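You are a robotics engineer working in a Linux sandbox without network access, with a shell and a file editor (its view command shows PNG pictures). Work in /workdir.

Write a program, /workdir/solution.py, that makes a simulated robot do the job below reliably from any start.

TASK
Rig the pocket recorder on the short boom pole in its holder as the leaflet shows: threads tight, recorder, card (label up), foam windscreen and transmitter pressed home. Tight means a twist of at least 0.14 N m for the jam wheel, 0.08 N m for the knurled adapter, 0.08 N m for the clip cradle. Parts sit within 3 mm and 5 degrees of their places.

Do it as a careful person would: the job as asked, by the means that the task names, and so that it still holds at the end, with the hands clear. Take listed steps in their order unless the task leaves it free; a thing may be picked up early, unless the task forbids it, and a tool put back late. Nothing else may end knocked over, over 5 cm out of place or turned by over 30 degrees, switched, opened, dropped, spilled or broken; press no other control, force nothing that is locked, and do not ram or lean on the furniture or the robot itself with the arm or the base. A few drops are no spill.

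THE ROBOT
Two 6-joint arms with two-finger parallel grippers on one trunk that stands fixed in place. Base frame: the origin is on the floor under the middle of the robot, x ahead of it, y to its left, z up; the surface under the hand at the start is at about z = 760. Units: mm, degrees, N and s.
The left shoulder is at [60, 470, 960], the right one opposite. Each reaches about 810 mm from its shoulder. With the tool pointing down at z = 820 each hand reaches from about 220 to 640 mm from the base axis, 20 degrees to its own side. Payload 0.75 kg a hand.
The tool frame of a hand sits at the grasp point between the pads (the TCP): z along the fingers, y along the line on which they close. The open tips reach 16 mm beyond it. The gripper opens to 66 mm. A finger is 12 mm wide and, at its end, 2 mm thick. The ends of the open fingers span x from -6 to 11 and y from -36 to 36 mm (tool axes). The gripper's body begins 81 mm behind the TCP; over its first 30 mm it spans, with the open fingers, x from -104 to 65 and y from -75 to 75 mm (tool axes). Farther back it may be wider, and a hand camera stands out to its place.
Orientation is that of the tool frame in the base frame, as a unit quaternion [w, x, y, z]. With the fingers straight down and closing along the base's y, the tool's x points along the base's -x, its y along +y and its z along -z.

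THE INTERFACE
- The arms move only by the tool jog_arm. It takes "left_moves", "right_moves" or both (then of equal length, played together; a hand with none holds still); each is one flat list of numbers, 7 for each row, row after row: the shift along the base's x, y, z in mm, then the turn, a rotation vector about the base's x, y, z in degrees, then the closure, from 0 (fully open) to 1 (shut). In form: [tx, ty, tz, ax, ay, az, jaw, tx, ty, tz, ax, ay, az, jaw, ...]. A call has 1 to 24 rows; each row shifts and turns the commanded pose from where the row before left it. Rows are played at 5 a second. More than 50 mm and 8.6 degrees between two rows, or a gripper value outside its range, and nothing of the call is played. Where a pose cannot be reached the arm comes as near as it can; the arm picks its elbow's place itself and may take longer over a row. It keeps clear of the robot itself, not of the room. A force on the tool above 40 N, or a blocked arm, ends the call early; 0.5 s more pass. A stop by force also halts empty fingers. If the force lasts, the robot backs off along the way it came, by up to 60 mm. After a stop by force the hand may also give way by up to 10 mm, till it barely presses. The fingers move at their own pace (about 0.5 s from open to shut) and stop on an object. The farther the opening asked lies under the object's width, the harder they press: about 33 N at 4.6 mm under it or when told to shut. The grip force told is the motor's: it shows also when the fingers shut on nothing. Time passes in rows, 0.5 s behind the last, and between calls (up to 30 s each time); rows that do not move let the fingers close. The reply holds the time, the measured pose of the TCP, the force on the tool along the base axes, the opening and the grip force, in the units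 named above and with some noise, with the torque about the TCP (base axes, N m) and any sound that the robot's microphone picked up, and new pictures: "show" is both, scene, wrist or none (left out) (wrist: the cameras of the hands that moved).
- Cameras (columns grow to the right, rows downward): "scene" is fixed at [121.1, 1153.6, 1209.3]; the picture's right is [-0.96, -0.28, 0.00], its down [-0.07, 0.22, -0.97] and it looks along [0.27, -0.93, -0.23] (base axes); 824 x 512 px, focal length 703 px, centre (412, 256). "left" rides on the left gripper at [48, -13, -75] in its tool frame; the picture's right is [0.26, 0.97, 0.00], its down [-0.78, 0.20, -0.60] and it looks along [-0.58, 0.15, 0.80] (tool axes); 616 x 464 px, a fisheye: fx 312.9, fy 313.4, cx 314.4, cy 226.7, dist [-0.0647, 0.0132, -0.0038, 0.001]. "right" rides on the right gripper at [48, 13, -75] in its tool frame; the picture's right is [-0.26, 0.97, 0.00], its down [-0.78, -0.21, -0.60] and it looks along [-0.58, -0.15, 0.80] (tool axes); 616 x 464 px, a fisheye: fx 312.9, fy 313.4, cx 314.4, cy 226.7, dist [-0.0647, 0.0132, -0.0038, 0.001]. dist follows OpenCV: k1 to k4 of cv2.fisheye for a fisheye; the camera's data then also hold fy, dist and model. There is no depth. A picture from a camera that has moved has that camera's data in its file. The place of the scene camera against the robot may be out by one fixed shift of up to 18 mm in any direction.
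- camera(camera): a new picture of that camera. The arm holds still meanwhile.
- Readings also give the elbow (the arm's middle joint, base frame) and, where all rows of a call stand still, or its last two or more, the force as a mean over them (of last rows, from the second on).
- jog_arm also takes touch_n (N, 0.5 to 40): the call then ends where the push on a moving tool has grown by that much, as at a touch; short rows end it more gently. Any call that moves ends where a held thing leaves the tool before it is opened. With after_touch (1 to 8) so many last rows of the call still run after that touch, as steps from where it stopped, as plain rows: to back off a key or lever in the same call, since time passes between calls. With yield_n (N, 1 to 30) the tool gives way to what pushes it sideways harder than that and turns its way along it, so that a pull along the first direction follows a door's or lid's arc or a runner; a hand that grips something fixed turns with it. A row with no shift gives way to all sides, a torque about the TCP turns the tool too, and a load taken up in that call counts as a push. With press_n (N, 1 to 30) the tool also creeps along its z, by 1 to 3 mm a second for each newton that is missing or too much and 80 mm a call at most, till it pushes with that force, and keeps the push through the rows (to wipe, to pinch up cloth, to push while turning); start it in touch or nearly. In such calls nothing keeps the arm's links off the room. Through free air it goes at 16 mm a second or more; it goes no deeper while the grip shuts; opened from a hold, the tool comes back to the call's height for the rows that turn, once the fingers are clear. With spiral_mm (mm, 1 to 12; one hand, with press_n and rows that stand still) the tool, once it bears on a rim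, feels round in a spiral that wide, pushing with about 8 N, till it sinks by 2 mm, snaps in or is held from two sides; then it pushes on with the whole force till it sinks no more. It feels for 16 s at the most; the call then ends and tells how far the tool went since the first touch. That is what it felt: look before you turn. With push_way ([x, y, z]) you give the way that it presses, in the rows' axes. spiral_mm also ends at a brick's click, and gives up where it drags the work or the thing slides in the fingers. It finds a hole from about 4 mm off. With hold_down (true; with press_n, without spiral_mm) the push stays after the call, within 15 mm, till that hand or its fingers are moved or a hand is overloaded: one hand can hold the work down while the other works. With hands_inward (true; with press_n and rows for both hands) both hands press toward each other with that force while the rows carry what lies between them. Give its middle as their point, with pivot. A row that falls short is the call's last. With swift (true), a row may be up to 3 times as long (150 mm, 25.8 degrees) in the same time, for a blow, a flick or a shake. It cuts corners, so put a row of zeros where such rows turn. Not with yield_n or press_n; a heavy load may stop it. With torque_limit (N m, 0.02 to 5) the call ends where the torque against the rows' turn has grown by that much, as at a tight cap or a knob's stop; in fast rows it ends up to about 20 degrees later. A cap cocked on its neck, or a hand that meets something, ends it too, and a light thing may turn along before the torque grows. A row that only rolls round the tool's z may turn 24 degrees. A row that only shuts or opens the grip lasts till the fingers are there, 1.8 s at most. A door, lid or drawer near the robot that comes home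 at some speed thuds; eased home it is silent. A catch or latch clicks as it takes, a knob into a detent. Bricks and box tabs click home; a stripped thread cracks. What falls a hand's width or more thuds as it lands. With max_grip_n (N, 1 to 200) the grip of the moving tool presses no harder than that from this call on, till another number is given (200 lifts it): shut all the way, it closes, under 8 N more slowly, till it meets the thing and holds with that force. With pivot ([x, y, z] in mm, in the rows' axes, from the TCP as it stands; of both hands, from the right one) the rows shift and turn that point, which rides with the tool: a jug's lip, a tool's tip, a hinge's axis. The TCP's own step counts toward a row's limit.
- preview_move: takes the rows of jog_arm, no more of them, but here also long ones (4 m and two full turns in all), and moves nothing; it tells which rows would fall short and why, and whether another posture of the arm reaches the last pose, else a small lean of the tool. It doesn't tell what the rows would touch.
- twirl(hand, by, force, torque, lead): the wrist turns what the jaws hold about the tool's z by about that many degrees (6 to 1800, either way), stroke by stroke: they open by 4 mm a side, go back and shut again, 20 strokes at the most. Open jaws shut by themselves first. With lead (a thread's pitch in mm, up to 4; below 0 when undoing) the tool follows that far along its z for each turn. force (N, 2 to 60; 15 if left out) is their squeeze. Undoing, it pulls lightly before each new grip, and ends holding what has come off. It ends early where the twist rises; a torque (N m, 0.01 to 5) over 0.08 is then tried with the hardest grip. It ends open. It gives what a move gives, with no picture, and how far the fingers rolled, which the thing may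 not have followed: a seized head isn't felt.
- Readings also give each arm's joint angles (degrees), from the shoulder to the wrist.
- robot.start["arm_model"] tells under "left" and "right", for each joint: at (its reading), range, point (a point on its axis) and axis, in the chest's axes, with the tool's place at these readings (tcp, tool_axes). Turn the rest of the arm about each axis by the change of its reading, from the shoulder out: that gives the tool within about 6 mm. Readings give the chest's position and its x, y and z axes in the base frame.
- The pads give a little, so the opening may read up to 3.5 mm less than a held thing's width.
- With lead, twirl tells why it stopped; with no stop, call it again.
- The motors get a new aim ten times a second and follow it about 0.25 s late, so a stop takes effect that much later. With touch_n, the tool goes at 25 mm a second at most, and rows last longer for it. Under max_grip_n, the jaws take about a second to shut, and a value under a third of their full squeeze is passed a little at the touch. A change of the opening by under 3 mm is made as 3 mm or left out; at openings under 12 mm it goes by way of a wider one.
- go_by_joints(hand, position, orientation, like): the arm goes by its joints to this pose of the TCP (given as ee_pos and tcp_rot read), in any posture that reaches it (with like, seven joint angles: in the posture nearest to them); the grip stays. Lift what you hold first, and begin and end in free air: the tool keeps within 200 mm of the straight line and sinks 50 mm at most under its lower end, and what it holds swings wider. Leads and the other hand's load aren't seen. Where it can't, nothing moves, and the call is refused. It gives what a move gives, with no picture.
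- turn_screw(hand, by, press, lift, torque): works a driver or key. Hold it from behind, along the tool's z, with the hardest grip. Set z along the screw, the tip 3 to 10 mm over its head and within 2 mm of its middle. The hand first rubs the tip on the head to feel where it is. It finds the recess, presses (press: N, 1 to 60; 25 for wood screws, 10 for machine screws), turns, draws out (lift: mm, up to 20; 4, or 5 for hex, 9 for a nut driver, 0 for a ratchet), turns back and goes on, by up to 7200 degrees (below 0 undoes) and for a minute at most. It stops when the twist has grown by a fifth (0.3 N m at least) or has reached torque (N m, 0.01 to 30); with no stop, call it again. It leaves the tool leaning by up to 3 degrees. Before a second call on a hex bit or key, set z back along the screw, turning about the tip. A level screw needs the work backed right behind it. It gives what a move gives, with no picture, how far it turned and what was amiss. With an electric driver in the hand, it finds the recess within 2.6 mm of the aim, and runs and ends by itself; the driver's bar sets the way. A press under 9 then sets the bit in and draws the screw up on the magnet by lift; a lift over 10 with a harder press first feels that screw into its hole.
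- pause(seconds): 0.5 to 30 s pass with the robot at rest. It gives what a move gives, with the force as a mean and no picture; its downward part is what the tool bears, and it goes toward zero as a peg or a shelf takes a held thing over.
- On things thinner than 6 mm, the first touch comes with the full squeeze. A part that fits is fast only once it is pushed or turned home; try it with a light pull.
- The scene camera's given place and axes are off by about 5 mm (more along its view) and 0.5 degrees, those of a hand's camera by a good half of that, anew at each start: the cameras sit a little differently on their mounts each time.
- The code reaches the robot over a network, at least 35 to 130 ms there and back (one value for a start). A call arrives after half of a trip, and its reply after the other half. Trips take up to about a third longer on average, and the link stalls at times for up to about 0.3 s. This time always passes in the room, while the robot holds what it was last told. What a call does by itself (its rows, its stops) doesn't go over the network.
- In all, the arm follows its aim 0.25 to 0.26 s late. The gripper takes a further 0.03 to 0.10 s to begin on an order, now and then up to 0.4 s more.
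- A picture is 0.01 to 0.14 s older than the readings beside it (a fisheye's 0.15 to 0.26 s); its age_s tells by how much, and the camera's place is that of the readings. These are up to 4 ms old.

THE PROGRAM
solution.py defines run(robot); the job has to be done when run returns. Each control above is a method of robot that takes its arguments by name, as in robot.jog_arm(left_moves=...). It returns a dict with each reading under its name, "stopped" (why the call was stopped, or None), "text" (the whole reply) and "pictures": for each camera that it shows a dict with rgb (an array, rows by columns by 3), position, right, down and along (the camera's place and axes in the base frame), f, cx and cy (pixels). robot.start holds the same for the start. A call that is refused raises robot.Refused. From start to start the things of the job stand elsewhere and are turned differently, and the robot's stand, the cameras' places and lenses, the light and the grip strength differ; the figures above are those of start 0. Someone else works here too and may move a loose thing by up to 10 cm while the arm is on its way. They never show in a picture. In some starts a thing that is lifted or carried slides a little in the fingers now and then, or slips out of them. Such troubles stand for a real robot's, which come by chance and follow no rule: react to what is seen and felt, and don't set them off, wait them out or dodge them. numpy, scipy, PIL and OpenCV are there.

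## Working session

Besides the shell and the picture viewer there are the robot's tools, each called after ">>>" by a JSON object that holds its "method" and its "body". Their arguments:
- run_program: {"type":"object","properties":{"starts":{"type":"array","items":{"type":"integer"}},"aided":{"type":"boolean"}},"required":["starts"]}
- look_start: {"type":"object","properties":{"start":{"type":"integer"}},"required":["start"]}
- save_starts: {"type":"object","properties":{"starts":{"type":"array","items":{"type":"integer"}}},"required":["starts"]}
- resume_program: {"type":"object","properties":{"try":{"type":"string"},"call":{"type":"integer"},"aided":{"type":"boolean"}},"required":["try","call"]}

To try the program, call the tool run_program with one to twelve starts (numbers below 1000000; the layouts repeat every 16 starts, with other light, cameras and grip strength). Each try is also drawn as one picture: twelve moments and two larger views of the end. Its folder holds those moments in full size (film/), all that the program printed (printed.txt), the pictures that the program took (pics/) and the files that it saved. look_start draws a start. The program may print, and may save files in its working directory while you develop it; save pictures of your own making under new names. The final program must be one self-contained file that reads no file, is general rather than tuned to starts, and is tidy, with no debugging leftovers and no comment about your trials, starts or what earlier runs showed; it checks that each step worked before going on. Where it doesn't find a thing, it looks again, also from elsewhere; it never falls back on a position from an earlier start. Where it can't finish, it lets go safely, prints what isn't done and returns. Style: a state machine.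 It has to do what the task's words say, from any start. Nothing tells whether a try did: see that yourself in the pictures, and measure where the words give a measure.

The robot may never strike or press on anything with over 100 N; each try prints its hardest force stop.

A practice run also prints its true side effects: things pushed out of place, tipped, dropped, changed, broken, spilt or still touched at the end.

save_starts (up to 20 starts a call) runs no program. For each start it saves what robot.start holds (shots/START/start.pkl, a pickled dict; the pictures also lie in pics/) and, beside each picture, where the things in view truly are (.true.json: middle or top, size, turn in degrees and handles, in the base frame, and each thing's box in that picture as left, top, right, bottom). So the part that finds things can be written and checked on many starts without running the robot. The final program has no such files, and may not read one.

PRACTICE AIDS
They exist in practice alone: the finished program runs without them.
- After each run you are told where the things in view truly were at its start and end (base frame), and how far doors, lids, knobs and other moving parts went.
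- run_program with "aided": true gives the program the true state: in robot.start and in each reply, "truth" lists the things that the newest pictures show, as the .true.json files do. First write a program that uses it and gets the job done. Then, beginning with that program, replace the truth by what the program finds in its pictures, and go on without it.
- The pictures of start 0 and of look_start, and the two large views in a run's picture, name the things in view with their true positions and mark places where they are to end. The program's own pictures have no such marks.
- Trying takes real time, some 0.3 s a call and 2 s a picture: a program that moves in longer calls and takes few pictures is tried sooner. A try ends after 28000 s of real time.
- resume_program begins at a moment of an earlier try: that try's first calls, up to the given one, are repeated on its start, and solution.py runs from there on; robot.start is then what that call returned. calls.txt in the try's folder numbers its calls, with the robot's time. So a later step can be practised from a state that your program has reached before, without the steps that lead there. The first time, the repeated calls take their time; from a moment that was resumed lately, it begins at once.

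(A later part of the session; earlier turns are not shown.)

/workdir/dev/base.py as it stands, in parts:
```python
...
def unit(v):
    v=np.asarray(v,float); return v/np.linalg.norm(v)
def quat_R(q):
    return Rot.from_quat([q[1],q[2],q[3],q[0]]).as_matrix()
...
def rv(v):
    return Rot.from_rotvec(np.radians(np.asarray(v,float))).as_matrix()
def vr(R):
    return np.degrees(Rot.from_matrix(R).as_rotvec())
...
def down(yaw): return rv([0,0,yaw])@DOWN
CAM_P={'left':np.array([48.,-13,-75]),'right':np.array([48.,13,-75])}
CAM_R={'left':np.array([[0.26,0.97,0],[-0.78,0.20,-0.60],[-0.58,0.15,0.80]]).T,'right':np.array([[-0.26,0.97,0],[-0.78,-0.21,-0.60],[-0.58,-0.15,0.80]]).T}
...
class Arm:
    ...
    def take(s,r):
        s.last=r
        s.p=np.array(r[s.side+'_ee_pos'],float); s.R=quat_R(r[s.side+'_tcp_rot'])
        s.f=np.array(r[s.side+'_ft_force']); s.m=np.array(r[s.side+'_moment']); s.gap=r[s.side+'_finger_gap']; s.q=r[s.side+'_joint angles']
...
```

View /tmp/l002.png

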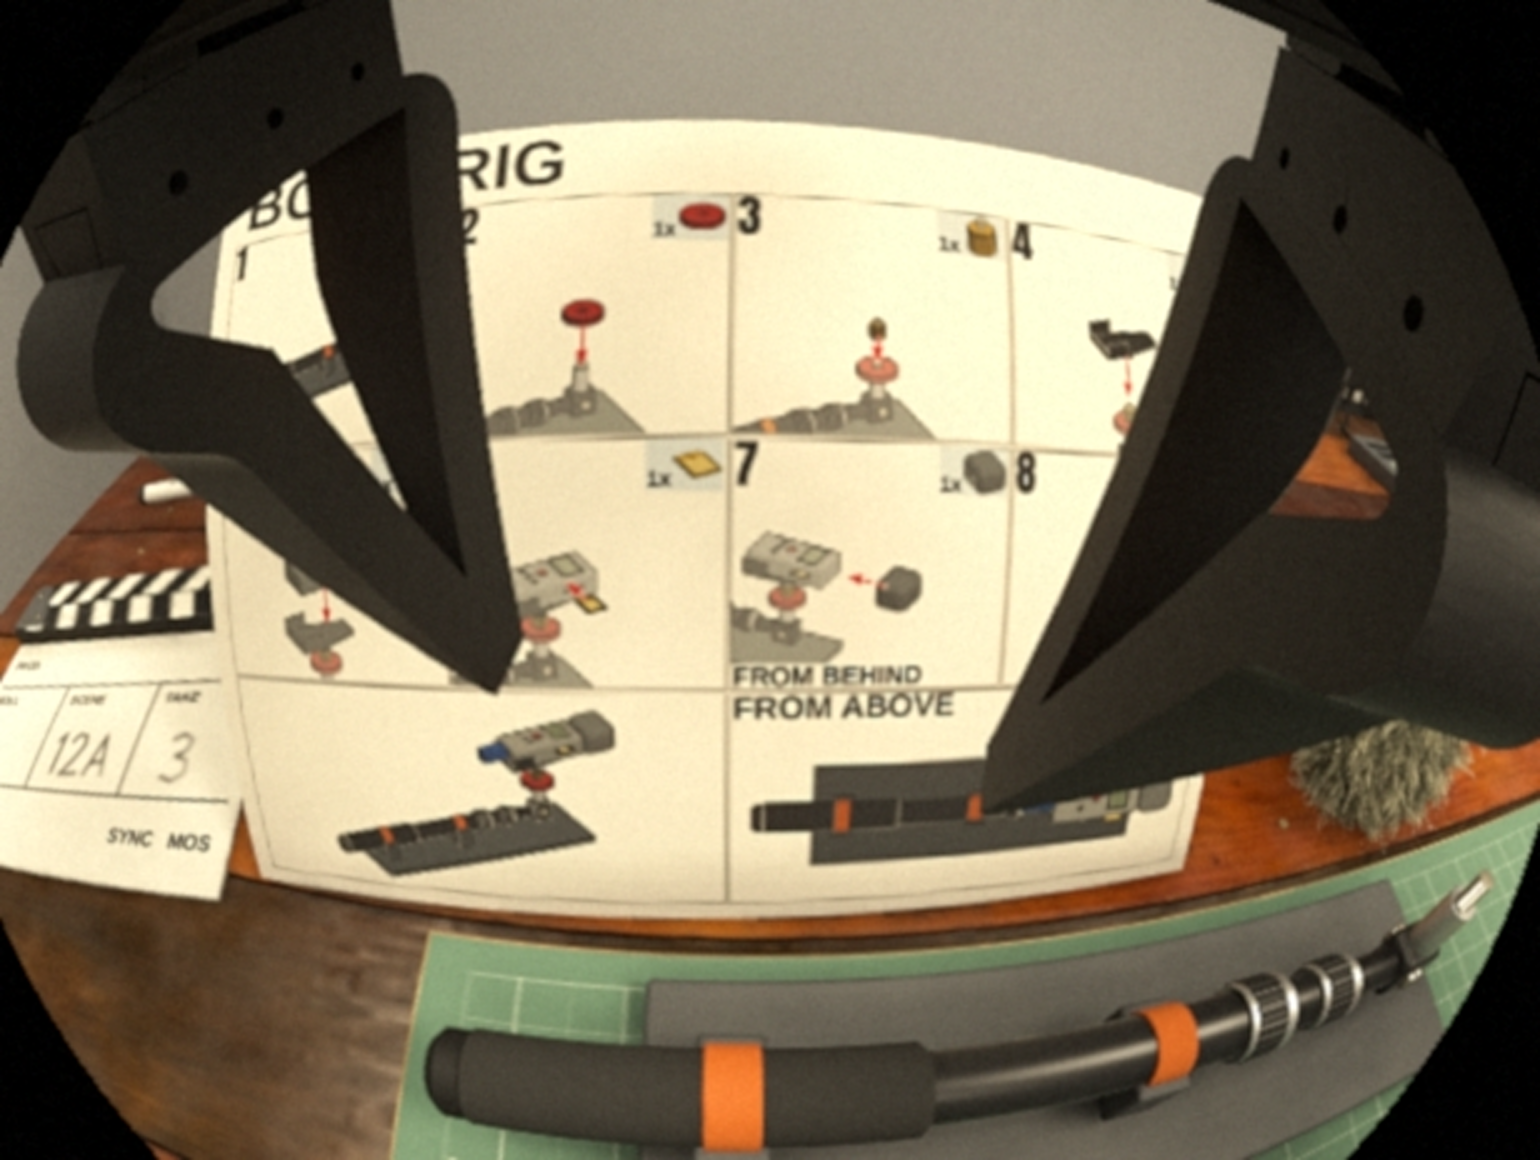

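View /tmp/l004.png

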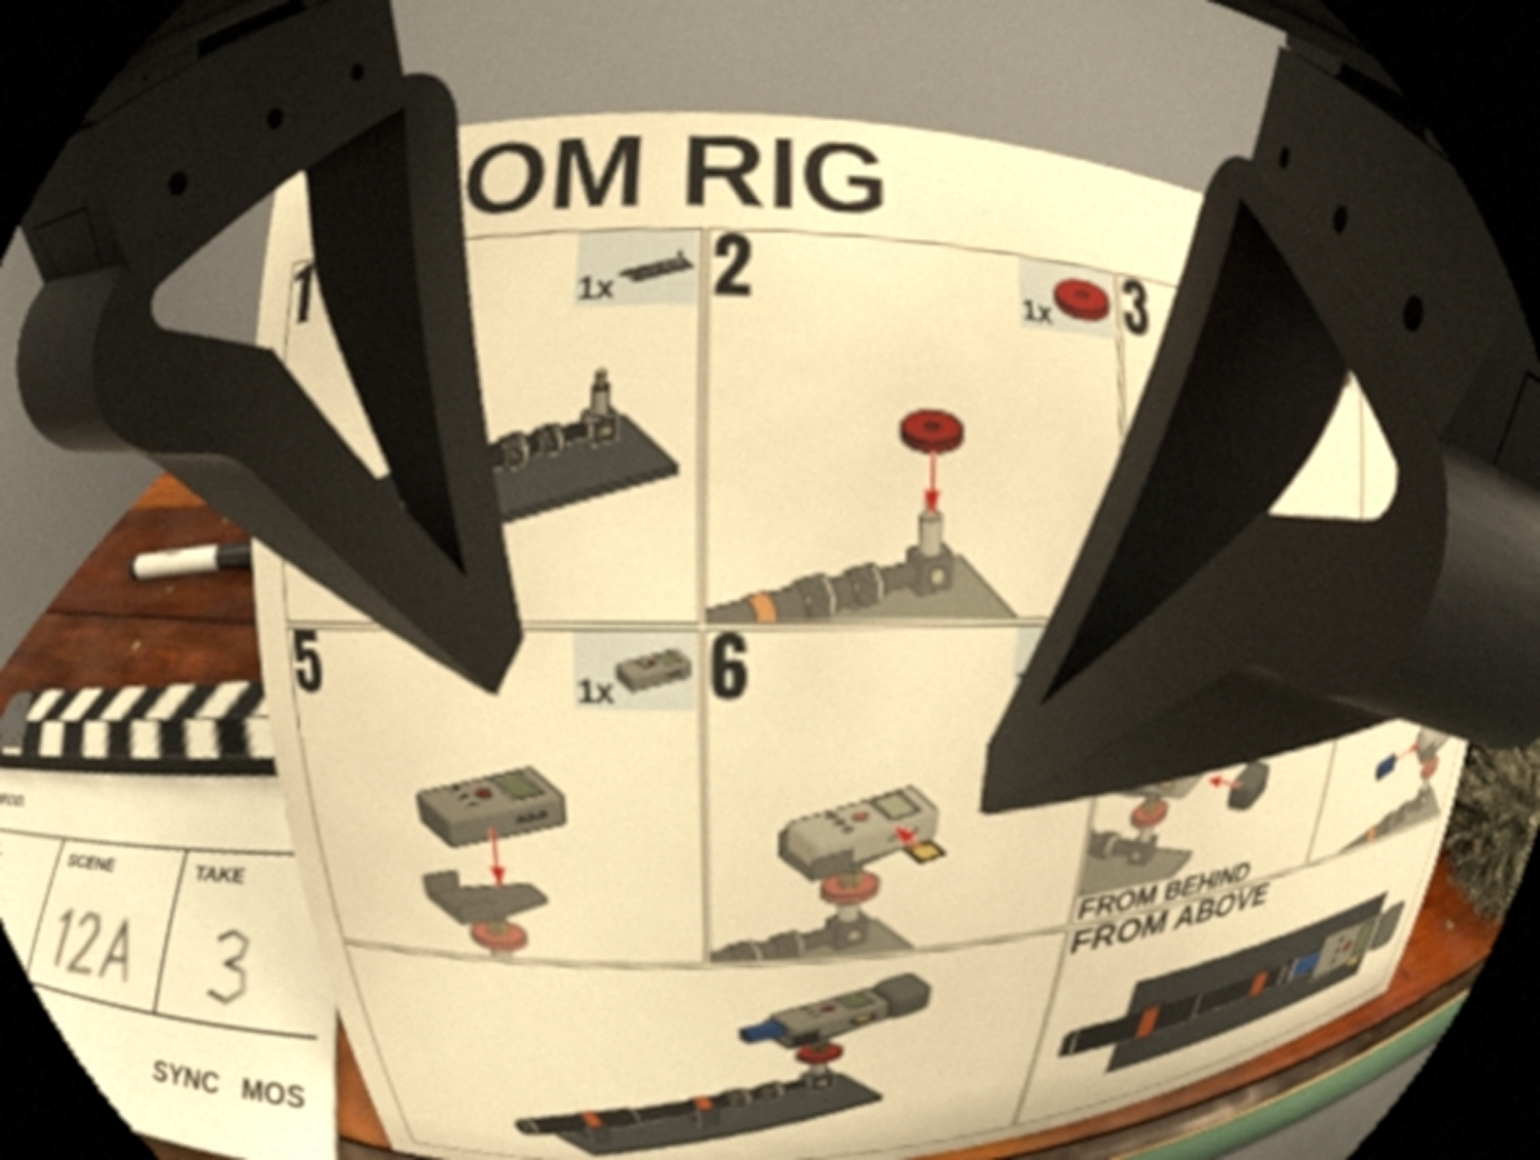

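View /tmp/l011.png

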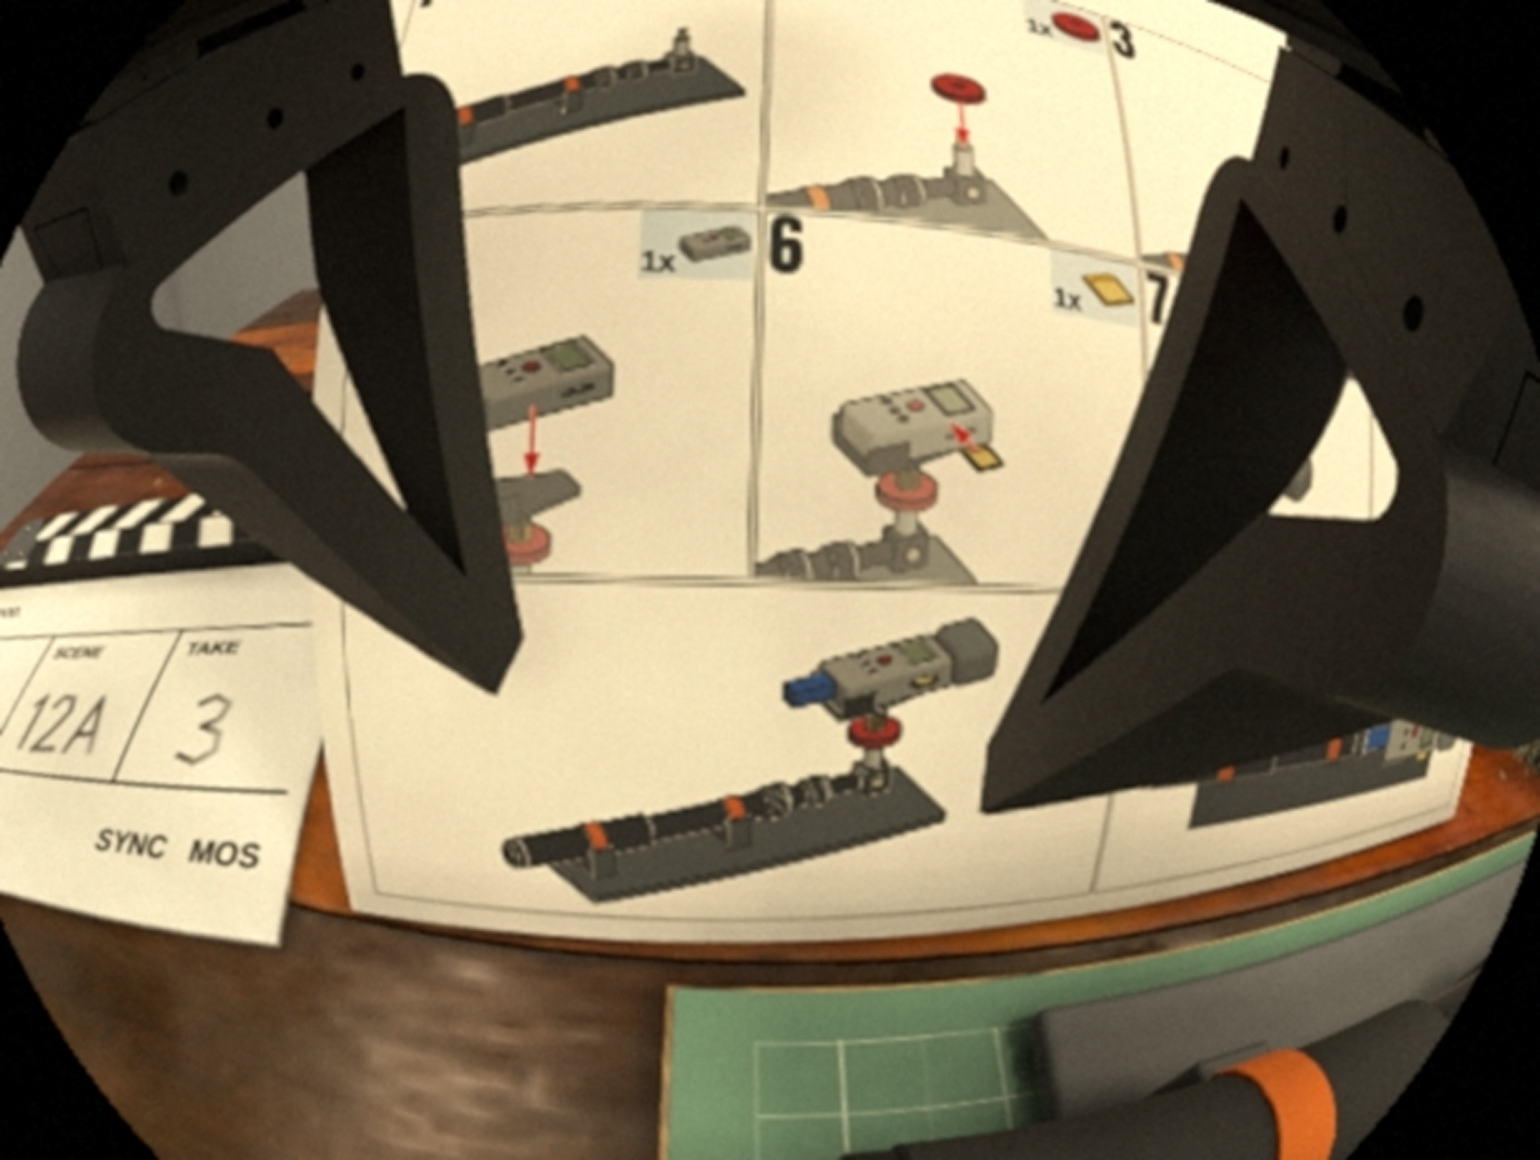

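```bash
cd /workdir/dev; cat >> base.py <<'EOF'

class Kin:
    """Product-of-exponentials model with a closed-form-seeded numeric inverse."""
    def __init__(s,model,chest):
        idx=[0,1,3,4,5,6]; c=np.array(chest,float)
        s.at=np.array(model['at'])[idx]; s.rng=np.array(model['range'])[idx]
        s.pt=np.array(model['point'])[idx]+c; s.ax=np.array([unit(model['axis'][i]) for i in idx])
        s.p0=np.array(model['tcp'])+c; s.R0=Rot.from_matrix(np.array(model['tool_axes']).T).as_matrix()
    def fk(s,q,jac=False):
        R=np.eye(3); t=np.zeros(3); P=[];A=[]
        for i in range(6):
            P.append(R@s.pt[i]+t); A.append(R@s.ax[i])
            Ri=cv2.Rodrigues(s.ax[i]*math.radians(q[i]-s.at[i]))[0]
            t=R@(s.pt[i]-Ri@s.pt[i])+t; R=R@Ri
        p=R@s.p0+t; Rt=R@s.R0
        if not jac: return p,Rt
        A=np.array(A);P=np.array(P)
        return p,Rt,np.vstack([np.cross(A,p-P).T,A.T]),P
    def ik(s,p,R,q0,it=40):
        q=np.array(q0,float)
        for _ in range(it):
            pp,RR,J,_P=s.fk(q,True)
            e=np.r_[p-pp,200*cv2.Rodrigues(R@RR.T)[0].ravel()]
            if np.linalg.norm(e)<0.05: break
            J=J*np.array([1,1,1,200,200,200])[:,None]
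            d=np.degrees(np.linalg.solve(J.T@J+25*np.eye(6),J.T@e))
            d*=min(1,20/np.abs(d).max())
            q=np.clip(q+d,s.rng[:,0],s.rng[:,1])
        return q,np.linalg.norm(e)
def q6(q): return np.array(q)[[0,1,3,4,5,6]]
def q7(q): return [float(x) for x in [q[0],q[1],0,q[2],q[3],q[4],q[5]]]

class Cam:
    def __init__(s,d):
        s.rgb=d.get('rgb'); s.p=np.array(d['position'],float)
        s.R=Rot.from_matrix(np.column_stack([d['right'],d['down'],d['along']])).as_matrix()
        s.fx=d['f']; s.fy=d.get('fy',d['f']); s.cx=d['cx']; s.cy=d['cy']; s.k=np.array(d['dist']) if 'dist' in d else None
    def proj_c(s,X):
        if s.k is None: return np.stack([s.fx*X[...,0]/X[...,2]+s.cx,s.fy*X[...,1]/X[...,2]+s.cy],-1)
        r=np.hypot(X[...,0],X[...,1])+1e-12; th=np.arctan2(r,X[...,2]); t2=th*th; k=s.k
        g=th*(1+t2*(k[0]+t2*(k[1]+t2*(k[2]+t2*k[3]))))/r
        return np.stack([s.fx*g*X[...,0]+s.cx,s.fy*g*X[...,1]+s.cy],-1)
    def proj(s,X): return s.proj_c((np.asarray(X,float)-s.p)@s.R)
    def ray_c(s,uv):
        uv=np.asarray(uv,float); x=(uv[...,0]-s.cx)/s.fx; y=(uv[...,1]-s.cy)/s.fy
        if s.k is None:
            d=np.stack([x,y,np.ones_like(x)],-1); return d/np.linalg.norm(d,axis=-1,keepdims=True)
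        rd=np.hypot(x,y)+1e-12; th=rd.copy(); k=s.k
        for _ in range(8):
            t2=th*th; th=rd/(1+t2*(k[0]+t2*(k[1]+t2*(k[2]+t2*k[3]))))
        g=np.sin(th)/rd
        return np.stack([x*g,y*g,np.cos(th)],-1)
    def ray(s,uv): return s.ray_c(uv)@s.R.T
    def on_z(s,uv,z):
        d=s.ray(uv); return s.p+d*((z-s.p[2])/d[...,2])[...,None]
EOF
cat > tools.py <<'EOF'
from base import *
import json,pickle,glob,os
def load(png):
    d=json.load(open(png[:-4]+'.json')); d['rgb']=cv2.imread(png)[:,:,::-1].copy(); return Cam(d)
def ortho(c,x0,x1,y0,y1,z,res):
    xs=np.arange(x1,x0,-res); ys=np.arange(y1,y0,-res)
    X,Y=np.meshgrid(xs,ys,indexing='ij'); P=np.stack([X,Y,np.full_like(X,z)],-1)
    uv=c.proj(P).astype(np.float32)
    return cv2.remap(c.rgb,uv[...,0],uv[...,1],cv2.INTER_CUBIC)
def save(n,im): cv2.imwrite(n,im[:,:,::-1] if im.ndim==3 else im)
def truth(i):
    d={}
    for c in ['scene','left','right']:
        for t in json.load(open(f'/workdir/shots/{i}/pics/000_{c}.true.json'))['things']: d[t['name']]=t
    return d
def start(i): return pickle.load(open(f'/workdir/shots/{i}/start.pkl','rb'))
EOF
python3 -c "
from tools import *
ims=[]
for n in ['left','right']:
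    c=load(f'/workdir/shots/0/pics/000_{n}.png'); ims.append(ortho(c,280,680,-550,350,771,0.6))
save('/tmp/o.png',np.vstack(ims))
s=start(0)
K=Kin(s['arm_model']['right'],s['chest position'])
print(K.fk([0,0,0,0,0,0],True))
K=Kin(s['arm_model']['left'],s['chest position'])
print(K.fk([0,0,0,0,0,0],True))
for i in range(16):
    s=start(i); 
    print(i,[ (s['pictures'][n]['f'],s['pictures'][n]['cx'],s['pictures'][n]['cy'],s['pictures'][n].get('dist'),s['pictures'][n]['rgb'].shape) for n in ['left','right']],s['pictures']['scene']['f'])
    for n in ['left','right']:
        c=Cam(s['pictures'][n]); R=quat_R(s[n+'_tcp_rot']); print('    ',np.round(R.T@(c.p-s[n+'_ee_pos']),1),np.round(vr(R.T@c.R@CAM_R[n].T),2))
"
```

```text
(array([ 119.30840783, -469.82410139, 1759.706803  ]), array([[ 9.99999513e-01, -6.41164421e-04, -7.49638830e-04],
       [ 6.41141480e-04,  9.99999794e-01, -3.08430507e-05],
       [ 7.49658451e-04,  3.03624111e-05,  9.99999719e-01]]), array([[ 2.41013907e-02,  7.99706801e+02,  4.99729156e+02,
         6.46455513e-02,  1.99734922e+02,  5.35564933e-02],
       [ 5.95084078e+01, -6.00772139e-02, -3.75416783e-02,
        -4.60558139e-02, -1.90109984e-02, -4.81838740e-02],
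       [-0.00000000e+00, -5.95084095e+01,  4.35000297e-02,
        -4.04320190e-06,  5.96796056e-02, -5.76452695e-06],
       [ 0.00000000e+00,  7.51240501e-05,  7.51240501e-05,
         8.66904877e-05,  9.51889215e-05,  5.56736445e-05],
       [ 0.00000000e+00,  9.99999997e-01,  9.99999997e-01,
         3.38926262e-05,  9.99999995e-01, -5.77546291e-05],
       [ 1.00000000e+00,  0.00000000e+00, -2.15159193e-18,
         9.99999996e-01, -2.60310923e-05,  9.99999997e-01]]), array([[  59.8       , -469.8       ,  912.        ],
       [  59.8       , -469.8       ,  960.        ],
       [ 119.35191297, -469.7560544 , 1259.97764538],
       [ 119.32848504, -469.76961247, 1460.03606002],
       [ 119.36809519, -469.74255516, 1559.97187792],
       [ 119.35130179, -469.76505725, 1664.69030615]]))
(array([ 119.24861382,  470.23559808, 1759.70712441]), array([[ 9.99999392e-01,  7.37596302e-04, -8.19323465e-04],
       [-7.37636817e-04,  9.99999727e-01, -4.91477181e-05],
       [ 8.19286990e-04,  4.97520514e-05,  9.99999663e-01]]), array([[ 3.55980802e-02,  7.99707124e+02,  4.99715149e+02,
        -1.39271749e-02,  1.99759618e+02,  9.50298286e-03],
       [-5.94486138e+01,  3.64793863e-02,  2.27949726e-02,
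         1.38024006e-01,  4.89449384e-03,  1.06363340e-01],
       [ 0.00000000e+00, -5.94486154e+01,  1.28517602e-01,
        -8.23505137e-06,  1.25378503e-01,  9.23412129e-06],
       [ 0.00000000e+00, -4.56159326e-05, -4.56159326e-05,
        -7.88081152e-06, -2.45133172e-05,  2.42468922e-05],
       [ 0.00000000e+00,  9.99999999e-01,  9.99999999e-01,
        -6.04591115e-05,  1.00000000e+00,  8.46504393e-05],
       [-1.00000000e+00,  0.00000000e+00, -4.84118068e-18,
        -9.99999998e-01,  1.81614301e-05, -9.99999996e-01]]), array([[  59.8       ,  470.2       ,  911.9       ],
       [  59.8       ,  470.2       ,  960.        ],
       [ 119.37713319,  470.19683791, 1259.99197521],
       [ 119.3842761 ,  470.23140681, 1460.02609419],
       [ 119.37399338,  470.19248244, 1559.9475052 ],
       [ 119.35728129,  470.23413924, 1664.67929591]]))
0 [(312.9, 314.4, 226.7, array([-0.0647,  0.0132, -0.0038,  0.001 ]), (464, 616, 3)), (312.9, 314.4, 226.7, array([-0.0647,  0.0132, -0.0038,  0.001 ]), (464, 616, 3))] 703.4
     [ 48.  -12.8 -73.2] [ 0.05  0.07 -0.03]
     [ 48.5  12.7 -75.4] [ 0.03  0.03 -0.05]
1 [(312.9, 314.4, 226.7, array([-0.0647,  0.0132, -0.0038,  0.001 ]), (464, 616, 3)), (312.9, 314.4, 226.7, array([-0.0647,  0.0132, -0.0038,  0.001 ]), (464, 616, 3))] 703.4
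     [ 48.4 -12.2 -73.5] [ 0.04  0.06 -0.15]
     [ 48.6  12.7 -75.2] [-0.01  0.02 -0.19]
2 [(312.9, 314.4, 226.7, array([-0.0647,  0.0132, -0.0038,  0.001 ]), (464, 616, 3)), (312.9, 314.4, 226.7, array([-0.0647,  0.0132, -0.0038,  0.001 ]), (464, 616, 3))] 703.4
     [ 48.3 -12.7 -73.7] [ 0.18  0.22 -0.24]
     [ 48.1  12.1 -75.3] [ 0.1   0.22 -0.22]
3 [(312.9, 314.4, 226.7, array([-0.0647,  0.0132, -0.0038,  0.001 ]), (464, 616, 3)), (312.9, 314.4, 226.7, array([-0.0647,  0.0132, -0.0038,  0.001 ]), (464, 616, 3))] 703.4
     [ 48.4 -12.8 -73. ] [ 0.    0.26 -0.2 ]
     [ 48.3  12.6 -75.3] [ 0.16  0.13 -0.14]
4 [(312.9, 314.4, 226.7, array([-0.0647,  0.0132, -0.0038,  0.001 ]), (464, 616, 3)), (312.9, 314.4, 226.7, array([-0.0647,  0.0132, -0.0038,  0.001 ]), (464, 616, 3))] 703.4
     [ 48.3 -13.1 -73.3] [-0.    0.23 -0.21]
     [ 47.6  12.4 -75.9] [ 0.03  0.23 -0.18]
5 [(312.9, 314.4, 226.7, array([-0.0647,  0.0132, -0.0038,  0.001 ]), (464, 616, 3)), (312.9, 314.4, 226.7, array([-0.0647,  0.0132, -0.0038,  0.001 ]), (464, 616, 3))] 703.4
     [ 48.4 -12.8 -73.6] [ 0.07  0.18 -0.14]
     [ 48.2  12.5 -75.2] [ 0.14  0.13 -0.09]
6 [(312.9, 314.4, 226.7, array([-0.0647,  0.0132, -0.0038,  0.001 ]), (464, 616, 3)), (312.9, 314.4, 226.7, array([-0.0647,  0.0132, -0.0038,  0.001 ]), (464, 616, 3))] 703.4
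     [ 48.1 -12.9 -73.4] [ 0.13  0.08 -0.1 ]
     [ 48.6  12.8 -74.9] [ 0.14  0.08 -0.13]
7 [(312.9, 314.4, 226.7, array([-0.0647,  0.0132, -0.0038,  0.001 ]), (464, 616, 3)), (312.9, 314.4, 226.7, array([-0.0647,  0.0132, -0.0038,  0.001 ]), (464, 616, 3))] 703.4
     [ 48.1 -13.  -73. ] [ 0.03  0.03 -0.19]
     [ 47.5  12.1 -75.7] [ 0.15  0.13 -0.15]
8 [(312.9, 314.4, 226.7, array([-0.0647,  0.0132, -0.0038,  0.001 ]), (464, 616, 3)), (312.9, 314.4, 226.7, array([-0.0647,  0.0132, -0.0038,  0.001 ]), (464, 616, 3))] 703.4
     [ 48.4 -12.8 -73.4] [ 0.08  0.06 -0.15]
     [ 48.4  12.7 -75.4] [ 0.14  0.16 -0.12]
9 [(312.9, 314.4, 226.7, array([-0.0647,  0.0132, -0.0038,  0.001 ]), (464, 616, 3)), (312.9, 314.4, 226.7, array([-0.0647,  0.0132, -0.0038,  0.001 ]), (464, 616, 3))] 703.4
     [ 48.2 -12.8 -73.6] [ 0.09  0.15 -0.25]
     [ 48.6  12.3 -75.2] [ 0.14  0.16 -0.14]
10 [(312.9, 314.4, 226.7, array([-0.0647,  0.0132, -0.0038,  0.001 ]), (464, 616, 3)), (312.9, 314.4, 226.7, array([-0.0647,  0.0132, -0.0038,  0.001 ]), (464, 616, 3))] 703.4
     [ 48.3 -12.8 -72.8] [-0.01  0.21 -0.26]
     [ 48.8  12.5 -75.7] [ 0.07  0.13 -0.19]
11 [(312.9, 314.4, 226.7, array([-0.0647,  0.0132, -0.0038,  0.001 ]), (464, 616, 3)), (312.9, 314.4, 226.7, array([-0.0647,  0.0132, -0.0038,  0.001 ]), (464, 616, 3))] 703.4
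     [ 48.1 -12.7 -72.9] [ 0.05  0.04 -0.18]
     [ 48.1  13.3 -75.3] [ 0.07  0.03 -0.13]
12 [(312.9, 314.4, 226.7, array([-0.0647,  0.0132, -0.0038,  0.001 ]), (464, 616, 3)), (312.9, 314.4, 226.7, array([-0.0647,  0.0132, -0.0038,  0.001 ]), (464, 616, 3))] 703.4
     [ 48.3 -12.8 -73.4] [ 0.06  0.03 -0.15]
     [ 48.8  12.9 -75.3] [ 0.13  0.03 -0.22]
13 [(312.9, 314.4, 226.7, array([-0.0647,  0.0132, -0.0038,  0.001 ]), (464, 616, 3)), (312.9, 314.4, 226.7, array([-0.0647,  0.0132, -0.0038,  0.001 ]), (464, 616, 3))] 703.4
     [ 48.1 -12.4 -73.2] [ 0.17  0.07 -0.15]
     [ 48.5  12.3 -75.7] [ 0.22  0.05 -0.05]
14 [(312.9, 314.4, 226.7, array([-0.0647,  0.0132, -0.0038,  0.001 ]), (464, 616, 3)), (312.9, 314.4, 226.7, array([-0.0647,  0.0132, -0.0038,  0.001 ]), (464, 616, 3))] 703.4
     [ 48.  -12.8 -73. ] [ 0.    0.17 -0.13]
     [ 48.8  12.9 -75.7] [0.05 0.15 0.  ]
15 [(312.9, 314.4, 226.7, array([-0.0647,  0.0132, -0.0038,  0.001 ]), (464, 616, 3)), (312.9, 314.4, 226.7, array([-0.0647,  0.0132, -0.0038,  0.001 ]), (464, 616, 3))] 694.7
     [ 48.5 -13.3 -73.7] [-0.01  0.09 -0.22]
     [ 47.9  12.8 -75.3] [ 0.04  0.08 -0.18]
```

View /tmp/o.png

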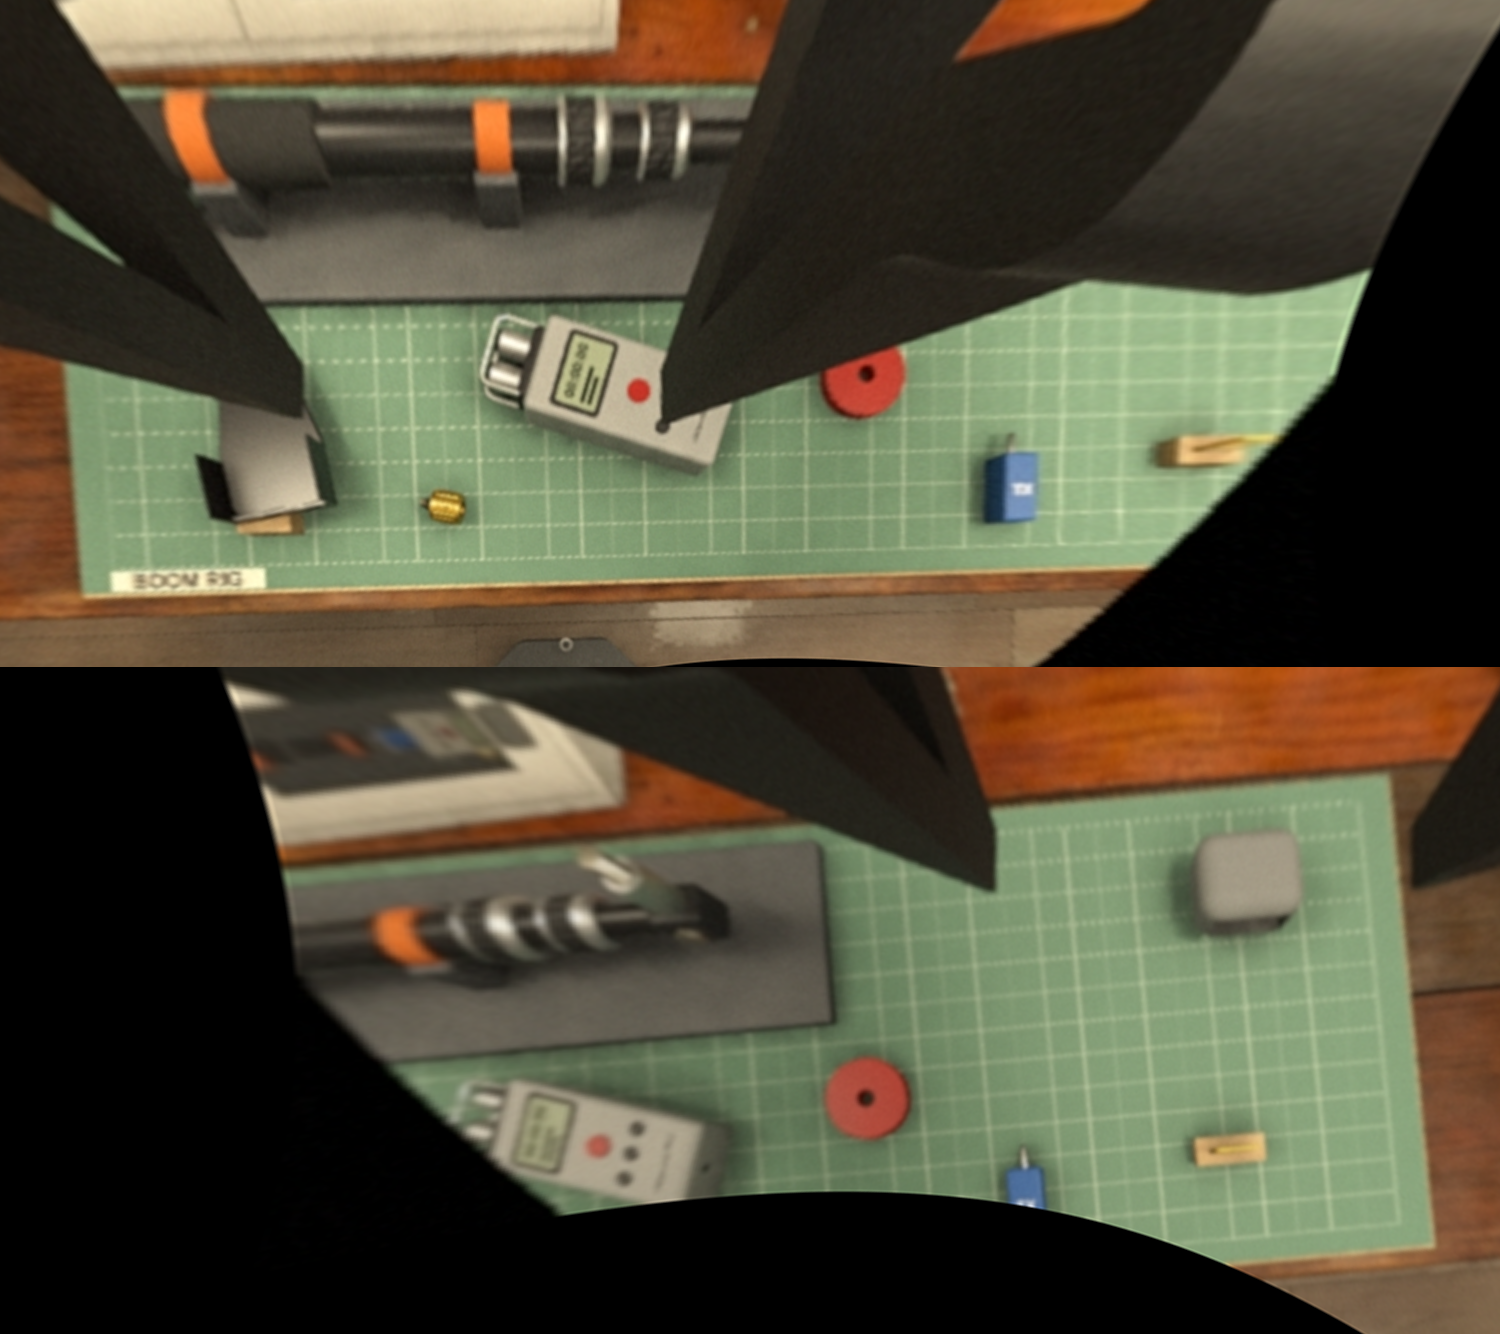

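```bash
cd /workdir/dev; cat >> base.py <<'EOF'

import pickle
LOG=[]
class Arm2(Arm):
    def __init__(s,robot,side):
        Arm.__init__(s,robot,side); s.K=Kin(robot.start['arm_model'][side],robot.start['chest position'])
    def path_ok(s,p,R,p0=None,R0=None,q=None):
        p0=s.cp if p0 is None else p0; R0=s.cR if R0 is None else R0
        q=q6(s.q) if q is None else q
        d=p-p0; w=vr(R@R0.T); n=int(max(1,np.linalg.norm(d)/40,np.linalg.norm(w)/8))+1
        for i in range(1,n+1):
            qn,e=s.K.ik(p0+d*i/n,rv(w*i/n)@R0,q)
            if e>0.5 or np.abs(qn-q).max()>40 or qn[2]<17 or (qn-s.K.rng[:,0]).min()<3 or (s.K.rng[:,1]-qn).min()<3: return None
            q=qn
        return q
    def play(s,rows,**kw):
        r=Arm.play(s,rows,**kw)
        LOG.append(dict(side=s.side,cp=s.cp.copy(),cR=s.cR.copy(),rows=rows,kw=kw,r={k:v for k,v in r.items() if k!='pictures'}))
        for l in r['text'].split('\n'):
            if not (l.startswith(('time','left_','right_','chest')) or 'joints allow' in l): print('   >>',l)
        return r
    def still(s,n=2,**kw): return s.play([[0,0,0,0,0,0,s.jaw]]*n,**kw)
    def shot(s,tag=''):
        r=s.robot.camera(camera=s.side); s.take(r)
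        LOG.append(dict(side=s.side,tag=tag,cp=s.cp.copy(),cR=s.cR.copy(),r=r))
        return Cam(r['pictures'][s.side])
    def via(s,p,R,zsafe=930):
        a=s.cp.copy(); a[2]=max(a[2],zsafe); b=np.array(p,float); b[2]=max(b[2],zsafe)
        q=s.path_ok(a,s.cR)
        if q is not None: q=s.path_ok(b,R,a,s.cR,q)
        if q is not None: q=s.path_ok(p,R,b,R,q)
        if q is None: return False
        rows=s.rows(a,s.cR); sv=s.cp,s.cR; s.cp=a; rows+=s.rows(b,R); s.cp=b; s.cR=R; rows+=s.rows(p,R,step=25); s.cp,s.cR=sv
        s.play(rows+[[0,0,0,0,0,0,s.jaw]]*2); return True
def dump(): pickle.dump(LOG,open('log.pkl','wb'))
def pose_at(side,az,el,target,dist):
    """camera at azimuth/elevation from the target, tool nearer the vertical than the camera"""
    d=np.array([math.cos(math.radians(el))*math.cos(math.radians(az)),math.cos(math.radians(el))*math.sin(math.radians(az)),math.sin(math.radians(el))])
    al=-d; h=np.array([math.cos(math.radians(az)),math.sin(math.radians(az)),0]); dn=np.array([0,0,1.])*math.cos(math.radians(el))-h*math.sin(math.radians(el))
    R=np.column_stack([np.cross(dn,al),dn,al])@CAM_R[side].T
    return np.asarray(target,float)+d*dist-R@CAM_P[side],R
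EOF
cat > e2.py <<'EOF'
def run(robot):
    L=Arm2(robot,'left'); R=Arm2(robot,'right')
    T={t['name']:np.array(t['centre']) for t in robot.start['truth']}
    L.via(np.array([330,250,980.]),down(0))
    def views(A,name,c,lst):
        for az,el,d in lst:
            p,Rm=pose_at(A.side,az,el,c,d)
            ok=A.via(p,Rm,zsafe=910)
            print(name,az,el,d,ok,np.round(p),np.round(A.p-A.cp,1),np.round(vr(A.R@A.cR.T),1))
            if ok: A.shot(f'{name} {az} {el} {d}')
    std=lambda d:[(180,85,d),(180,45,d),(240,45,d),(120,45,d)]
    b=T['work board']
    views(R,'board',b+[0,-150,0],[(180,85,300)])
    views(R,'wheel',T['jam wheel'],std(135)[:2])
    views(R,'adapter',T['knurled adapter'],std(135)+[(142,35,135),(232,35,135),(300,45,135)])
    views(R,'recorder',T['pocket recorder'],std(160)+[(270,35,180),(90,35,180),(180,30,170),(330,40,170)])
    views(R,'tx',T['plug-in transmitter'],std(135)+[(280,40,135)])
    views(R,'card',T['recorder card'],std(145)+[(290,40,145),(340,45,145)])
    views(R,'foam',T['foam windscreen'],std(160)+[(180,28,180)])
    views(R,'stud',b+[75,0,85],[(180,85,140),(180,40,140),(240,35,140),(270,30,140),(200,15,150)])
    R.via(np.array([330,-330,980.]),down(0))
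    views(L,'cradle',T['clip cradle'],std(160)+[(90,35,160),(180,30,160),(60,40,160),(270,35,160)])
    dump()
EOF
cat base.py e2.py > ../solution.py
```

```text
(no output)
```

>>> {"method": "run_program", "body": {"starts": [10], "aided": true}}

```text
start 10: the program crashed; ended at 5 s after 3 calls; force stops 0; side effects: none; picture: runs/003_start10/film.png
truly, at the start (base frame, mm): jam wheel middle [312.0, -226.0, 776.0], turned -165.0 degrees; knurled adapter middle [267.0, -158.0, 780.0], turned 52.0 degrees; clip cradle middle [338.0, 187.0, 791.0], turned 3.0 degrees; pocket recorder middle [373.0, -333.0, 786.0], turned -9.0 degrees; recorder card middle [288.0, -430.0, 789.0], turned -90.0 degrees; foam windscreen middle [438.0, -450.0, 792.0], turned -90.0 degrees; plug-in transmitter middle [275.0, -310.0, 779.0], turned -90.0 degrees; short boom pole middle [438.0, 8.0, 821.0], turned -180.0 degrees; work board middle [363.0, -150.0, 773.0], turned -90.0 degrees; fur windscreen middle [565.0, -225.0, 812.0], turned 11.0 degrees; leaflet middle [625.0, 139.0, 893.0], turned -89.0 degrees; level rocker middle [639.0, -258.0, 837.0], turned to -0.0 degrees (shut 0.0, open 8.0)
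truly, at the end (base frame, mm): jam wheel middle [312.0, -226.0, 776.0], turned -165.0 degrees; knurled adapter middle [267.0, -158.0, 780.0], turned 52.0 degrees; clip cradle middle [338.0, 187.0, 791.0], turned 3.0 degrees; pocket recorder middle [373.0, -333.0, 786.0], turned -9.0 degrees; recorder card middle [288.0, -430.0, 789.0], turned -90.0 degrees; foam windscreen middle [438.0, -450.0, 792.0], turned -90.0 degrees; plug-in transmitter middle [275.0, -310.0, 779.0], turned -90.0 degrees; work board middle [363.0, -150.0, 773.0], turned -90.0 degrees; fur windscreen middle [565.0, -225.0, 812.0], turned 11.0 degrees; short boom pole middle [438.0, 8.0, 821.0], turned -180.0 degrees; leaflet middle [625.0, 139.0, 893.0], turned -89.0 degrees; level rocker middle [639.0, -258.0, 837.0], turned to -0.0 degrees (shut 0.0, open 8.0); card flap middle [666.0, -269.0, 836.0], turned to 0.9 degrees (shut 0.0, open 140.0); record key middle [661.0, -281.0, 821.0], slid to -0.0 (shut 0.0, open 1.0); audio recorder middle [654.0, -258.0, 801.0], turned 11.0 degrees; play key middle [661.0, -281.0, 801.0], slid to -0.0 (shut 0.0, open 1.0)
truly, parts that move: level rocker turns from 0 (shut) to 8 (open) degrees: -0 at the start, -0 to -0 on the way, -0 at the end; card flap turns from 0 (shut) to 140 (open) degrees: 0.9 at the start, 0.9 to 0.9 on the way, 0.9 at the end; record key slides from 0 (shut) to 1 (open) mm: -0 at the start, -0 to -0 on the way, -0 at the end; play key slides from 0 (shut) to 1 (open) mm: -0 at the start, -0 to -0 on the way, -0 at the end
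board 180 85 300 True [ 340. -300.  982.] [-4.1  1.1 -0. ] [-0.4  0.2 -0.2]
Traceback (most recent call last):
  File "solution.py", line 161, in run
    views(R,'board',b+[0,-150,0],[(180,85,300)])
    ~~~~~^^^^^^^^^^^^^^^^^^^^^^^^^^^^^^^^^^^^^^^
  File "solution.py", line 158, in views
    if ok: A.shot(f'{name} {az} {el} {d}')
           ~~~~~~^^^^^^^^^^^^^^^^^^^^^^^^^
  File "solution.py", line 131, in shot
    r=s.robot.camera(camera=s.side); s.take(r)
                                     ~~~~~~^^^
  File "solution.py", line 29, in take
    s.p=np.array(r[s.side+'_ee_pos'],float); s.R=quat_R(r[s.side+'_tcp_rot'])
                 ~^^^^^^^^^^^^^^^^^^
KeyError: 'right_ee_pos'
```

```bash
cd /workdir/dev; sed -i 's/r=s.robot.camera(camera=s.side); s.take(r)$/r=s.robot.camera(camera=s.side)/; s/LOG.append(dict(side=s.side,tag=tag,cp=s.cp.copy(),cR=s.cR.copy(),r=r))/LOG.append(dict(side=s.side,tag=tag,cp=s.cp.copy(),cR=s.cR.copy(),r=r,p=s.p.copy(),R=s.R.copy(),q=s.q,gap=s.gap))/' base.py; cat base.py e2.py > ../solution.py
```

```text
(no output)
```

>>> {"method": "run_program", "body": {"starts": [10], "aided": true}}

```text
start 10: the program ran to its end; ended at 199 s after 97 calls; force stops 0; side effects: none; picture: runs/004_start10/film.png
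truly, at the start (base frame, mm): jam wheel middle [312.0, -226.0, 776.0], turned -165.0 degrees; knurled adapter middle [267.0, -158.0, 780.0], turned 52.0 degrees; clip cradle middle [338.0, 187.0, 791.0], turned 3.0 degrees; pocket recorder middle [373.0, -333.0, 786.0], turned -9.0 degrees; recorder card middle [288.0, -430.0, 789.0], turned -90.0 degrees; foam windscreen middle [438.0, -450.0, 792.0], turned -90.0 degrees; plug-in transmitter middle [275.0, -310.0, 779.0], turned -90.0 degrees; short boom pole middle [438.0, 8.0, 821.0], turned -180.0 degrees; work board middle [363.0, -150.0, 773.0], turned -90.0 degrees; fur windscreen middle [565.0, -225.0, 812.0], turned 11.0 degrees; leaflet middle [625.0, 139.0, 893.0], turned -89.0 degrees; level rocker middle [639.0, -258.0, 837.0], turned to -0.0 degrees (shut 0.0, open 8.0)
truly, at the end (base frame, mm): jam wheel middle [312.0, -226.0, 776.0], turned -165.0 degrees; knurled adapter middle [267.0, -158.0, 780.0], turned 52.0 degrees; clip cradle middle [338.0, 187.0, 791.0], turned 3.0 degrees; pocket recorder middle [373.0, -333.0, 786.0], turned -9.0 degrees; recorder card middle [288.0, -430.0, 789.0], turned -90.0 degrees; foam windscreen middle [438.0, -450.0, 792.0], turned -90.0 degrees; plug-in transmitter middle [275.0, -310.0, 779.0], turned -90.0 degrees; short boom pole middle [438.0, 8.0, 821.0], turned -180.0 degrees; leaflet middle [625.0, 139.0, 893.0], turned -89.0 degrees; work board middle [363.0, -150.0, 773.0], turned -90.0 degrees; fur windscreen middle [565.0, -225.0, 812.0], turned 11.0 degrees; level rocker middle [639.0, -258.0, 837.0], turned to -0.0 degrees (shut 0.0, open 8.0); record key middle [661.0, -281.0, 821.0], slid to -0.0 (shut 0.0, open 1.0); card flap middle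 [666.0, -269.0, 836.0], turned to 0.9 degrees (shut 0.0, open 140.0); audio recorder middle [654.0, -258.0, 801.0], turned 11.0 degrees; play key middle [661.0, -281.0, 801.0], slid to -0.0 (shut 0.0, open 1.0)
truly, parts that move: level rocker turns from 0 (shut) to 8 (open) degrees: -0 at the start, -0 to -0 on the way, -0 at the end; card flap turns from 0 (shut) to 140 (open) degrees: 0.9 at the start, 0.9 to 0.9 on the way, 0.9 at the end; record key slides from 0 (shut) to 1 (open) mm: -0 at the start, -0 to -0 on the way, -0 at the end; play key slides from 0 (shut) to 1 (open) mm: -0 at the start, -0 to -0 on the way, -0 at the end; stop key slides from 0 (shut) to 1 (open) mm: -0 at the start, -0 to -0 on the way, -0 at the end; lock wheel turns from 0 (shut) to 180 (open) degrees: 0 at the start, 0 to 0 on the way, 0 at the end; rail clamp slides from -35 (shut) to 135 (open) mm: -0 at the start, -0 to -0 on the way, -0 at the end; red wing screw turns from 0 (shut) to 120 (open) degrees: 0 at the start, 0 to 0 on the way, 0 at the end
r 120 45 160 True [ 346. -287.  832.] [ 2.3 -2.3  8.8] [-0.3 -0.4  0.1]
recorder 270 35 180 True [ 373. -410.  834.] [ 1.7 -1.7  7.9] [0.5 0.9 0.3]
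recorder 90 35 180 False [ 373. -256.  834.] [ 1.7 -1.7  7.9] [0.5 0.9 0.3]
recorder 180 30 170 True [ 301. -333.  822.] [ 1.6 -0.   7.1] [ 0.1 -0.8  0.2]
recorder 330 40 170 True [ 429. -365.  834.] [-1.8 -3.2  8.7] [-0.4  1.3  0. ]
tx 180 85 135 True [ 266. -310.  824.] [ 2.1 -1.3  8.1] [ 0.4 -0.8 -0.2]
tx 180 45 135 True [ 240. -310.  807.] [-2.1 -1.9  8.6] [ 0.4 -0.5  0.7]
tx 240 45 135 True [ 258. -341.  807.] [-0.4 -2.3  9.2] [0.6 0.2 0.1]
tx 120 45 135 True [ 257. -279.  807.] [-0.2 -2.3 10. ] [-0.3 -0.6  0.7]
tx 280 40 135 True [ 282. -347.  804.] [ 0.1 -1.6  9.1] [0.8 0.9 0.6]
card 180 85 145 True [ 278. -430.  844.] [-1.4 -0.4  8.1] [ 0.4 -0.7  0.1]
card 180 45 145 True [ 245. -430.  824.] [ 0.4 -1.2  9.3] [ 0.7 -0.5  0.8]
card 240 45 145 True [ 267. -467.  824.] [ 0.9 -0.7  8.2] [0.8 0.5 0.4]
card 120 45 145 True [ 266. -393.  824.] [-0.2 -0.9  9.4] [-0.3 -0.5  0.6]
card 290 40 145 True [ 304. -473.  821.] [ 0.4 -1.6  9. ] [0.6 1.  0.6]
card 340 45 145 False [ 328. -444.  824.] [ 0.4 -1.6  9. ] [0.6 1.  0.6]
foam 180 85 160 True [ 427. -450.  861.] [0.4 0.7 6.8] [ 0.5 -0.5  0.3]
foam 180 45 160 True [ 385. -450.  838.] [-1.  -1.   6.8] [ 0.4 -0.2  0.3]
foam 240 45 160 True [ 412. -496.  838.] [ 0.8 -0.   4.8] [0.7 0.4 0.4]
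foam 120 45 160 True [ 411. -404.  838.] [ 0.1 -0.9  6.4] [-0.5 -0.3  0.1]
foam 180 28 180 True [ 356. -450.  830.] [0.5 1.2 4.6] [ 0.3 -0.3  0.7]
stud 180 85 140 True [ 429. -150.  908.] [-0.3 -0.1 -1. ] [-0.3  0.2  0.1]
stud 180 40 140 True [ 396. -150.  886.] [ 1.6 -2.3  4.2] [-0.1 -0.1  0.3]
stud 240 35 140 True [ 416. -188.  883.] [ 1.  -0.9  7.5] [0.3 0.5 0.4]
stud 270 30 140 True [ 438. -196.  879.] [-1.2 -1.   6. ] [0.4 1.  0.7]
stud 200 15 150 True [ 382. -171.  869.] [ 2.7 -1.8  4.8] [ 0.1 -0.4  0.1]
cradle 180 85 160 True [327. 187. 860.] [0.3 1.  8.7] [-0.6 -0.2  0.8]
cradle 180 45 160 True [285. 187. 837.] [ 1.3  0.8 10.3] [-1.4  0.5 -0.5]
cradle 240 45 160 True [311. 141. 837.] [ 0.6 -0.4  8.8] [-0. -1. -0.]
cradle 120 45 160 True [312. 233. 837.] [-2.2 -1.1 12.9] [-0.4  1.5 -0.2]
cradle 90 35 160 True [338. 247. 827.] [-1.8 -2.1 12.1] [0.1 1.8 0. ]
cradle 180 30 160 True [275. 187. 822.] [ 0.1 -0.9 11.9] [-0.9  0.1 -0.4]
cradle 60 40 160 True [367. 236. 832.] [ 2.  -2.2 12.5] [ 1.2  1.9 -0.4]
cradle 270 35 160 False [338. 127. 827.] [ 2.  -2.2 12.5] [ 1.2  1.9 -0.4]
```

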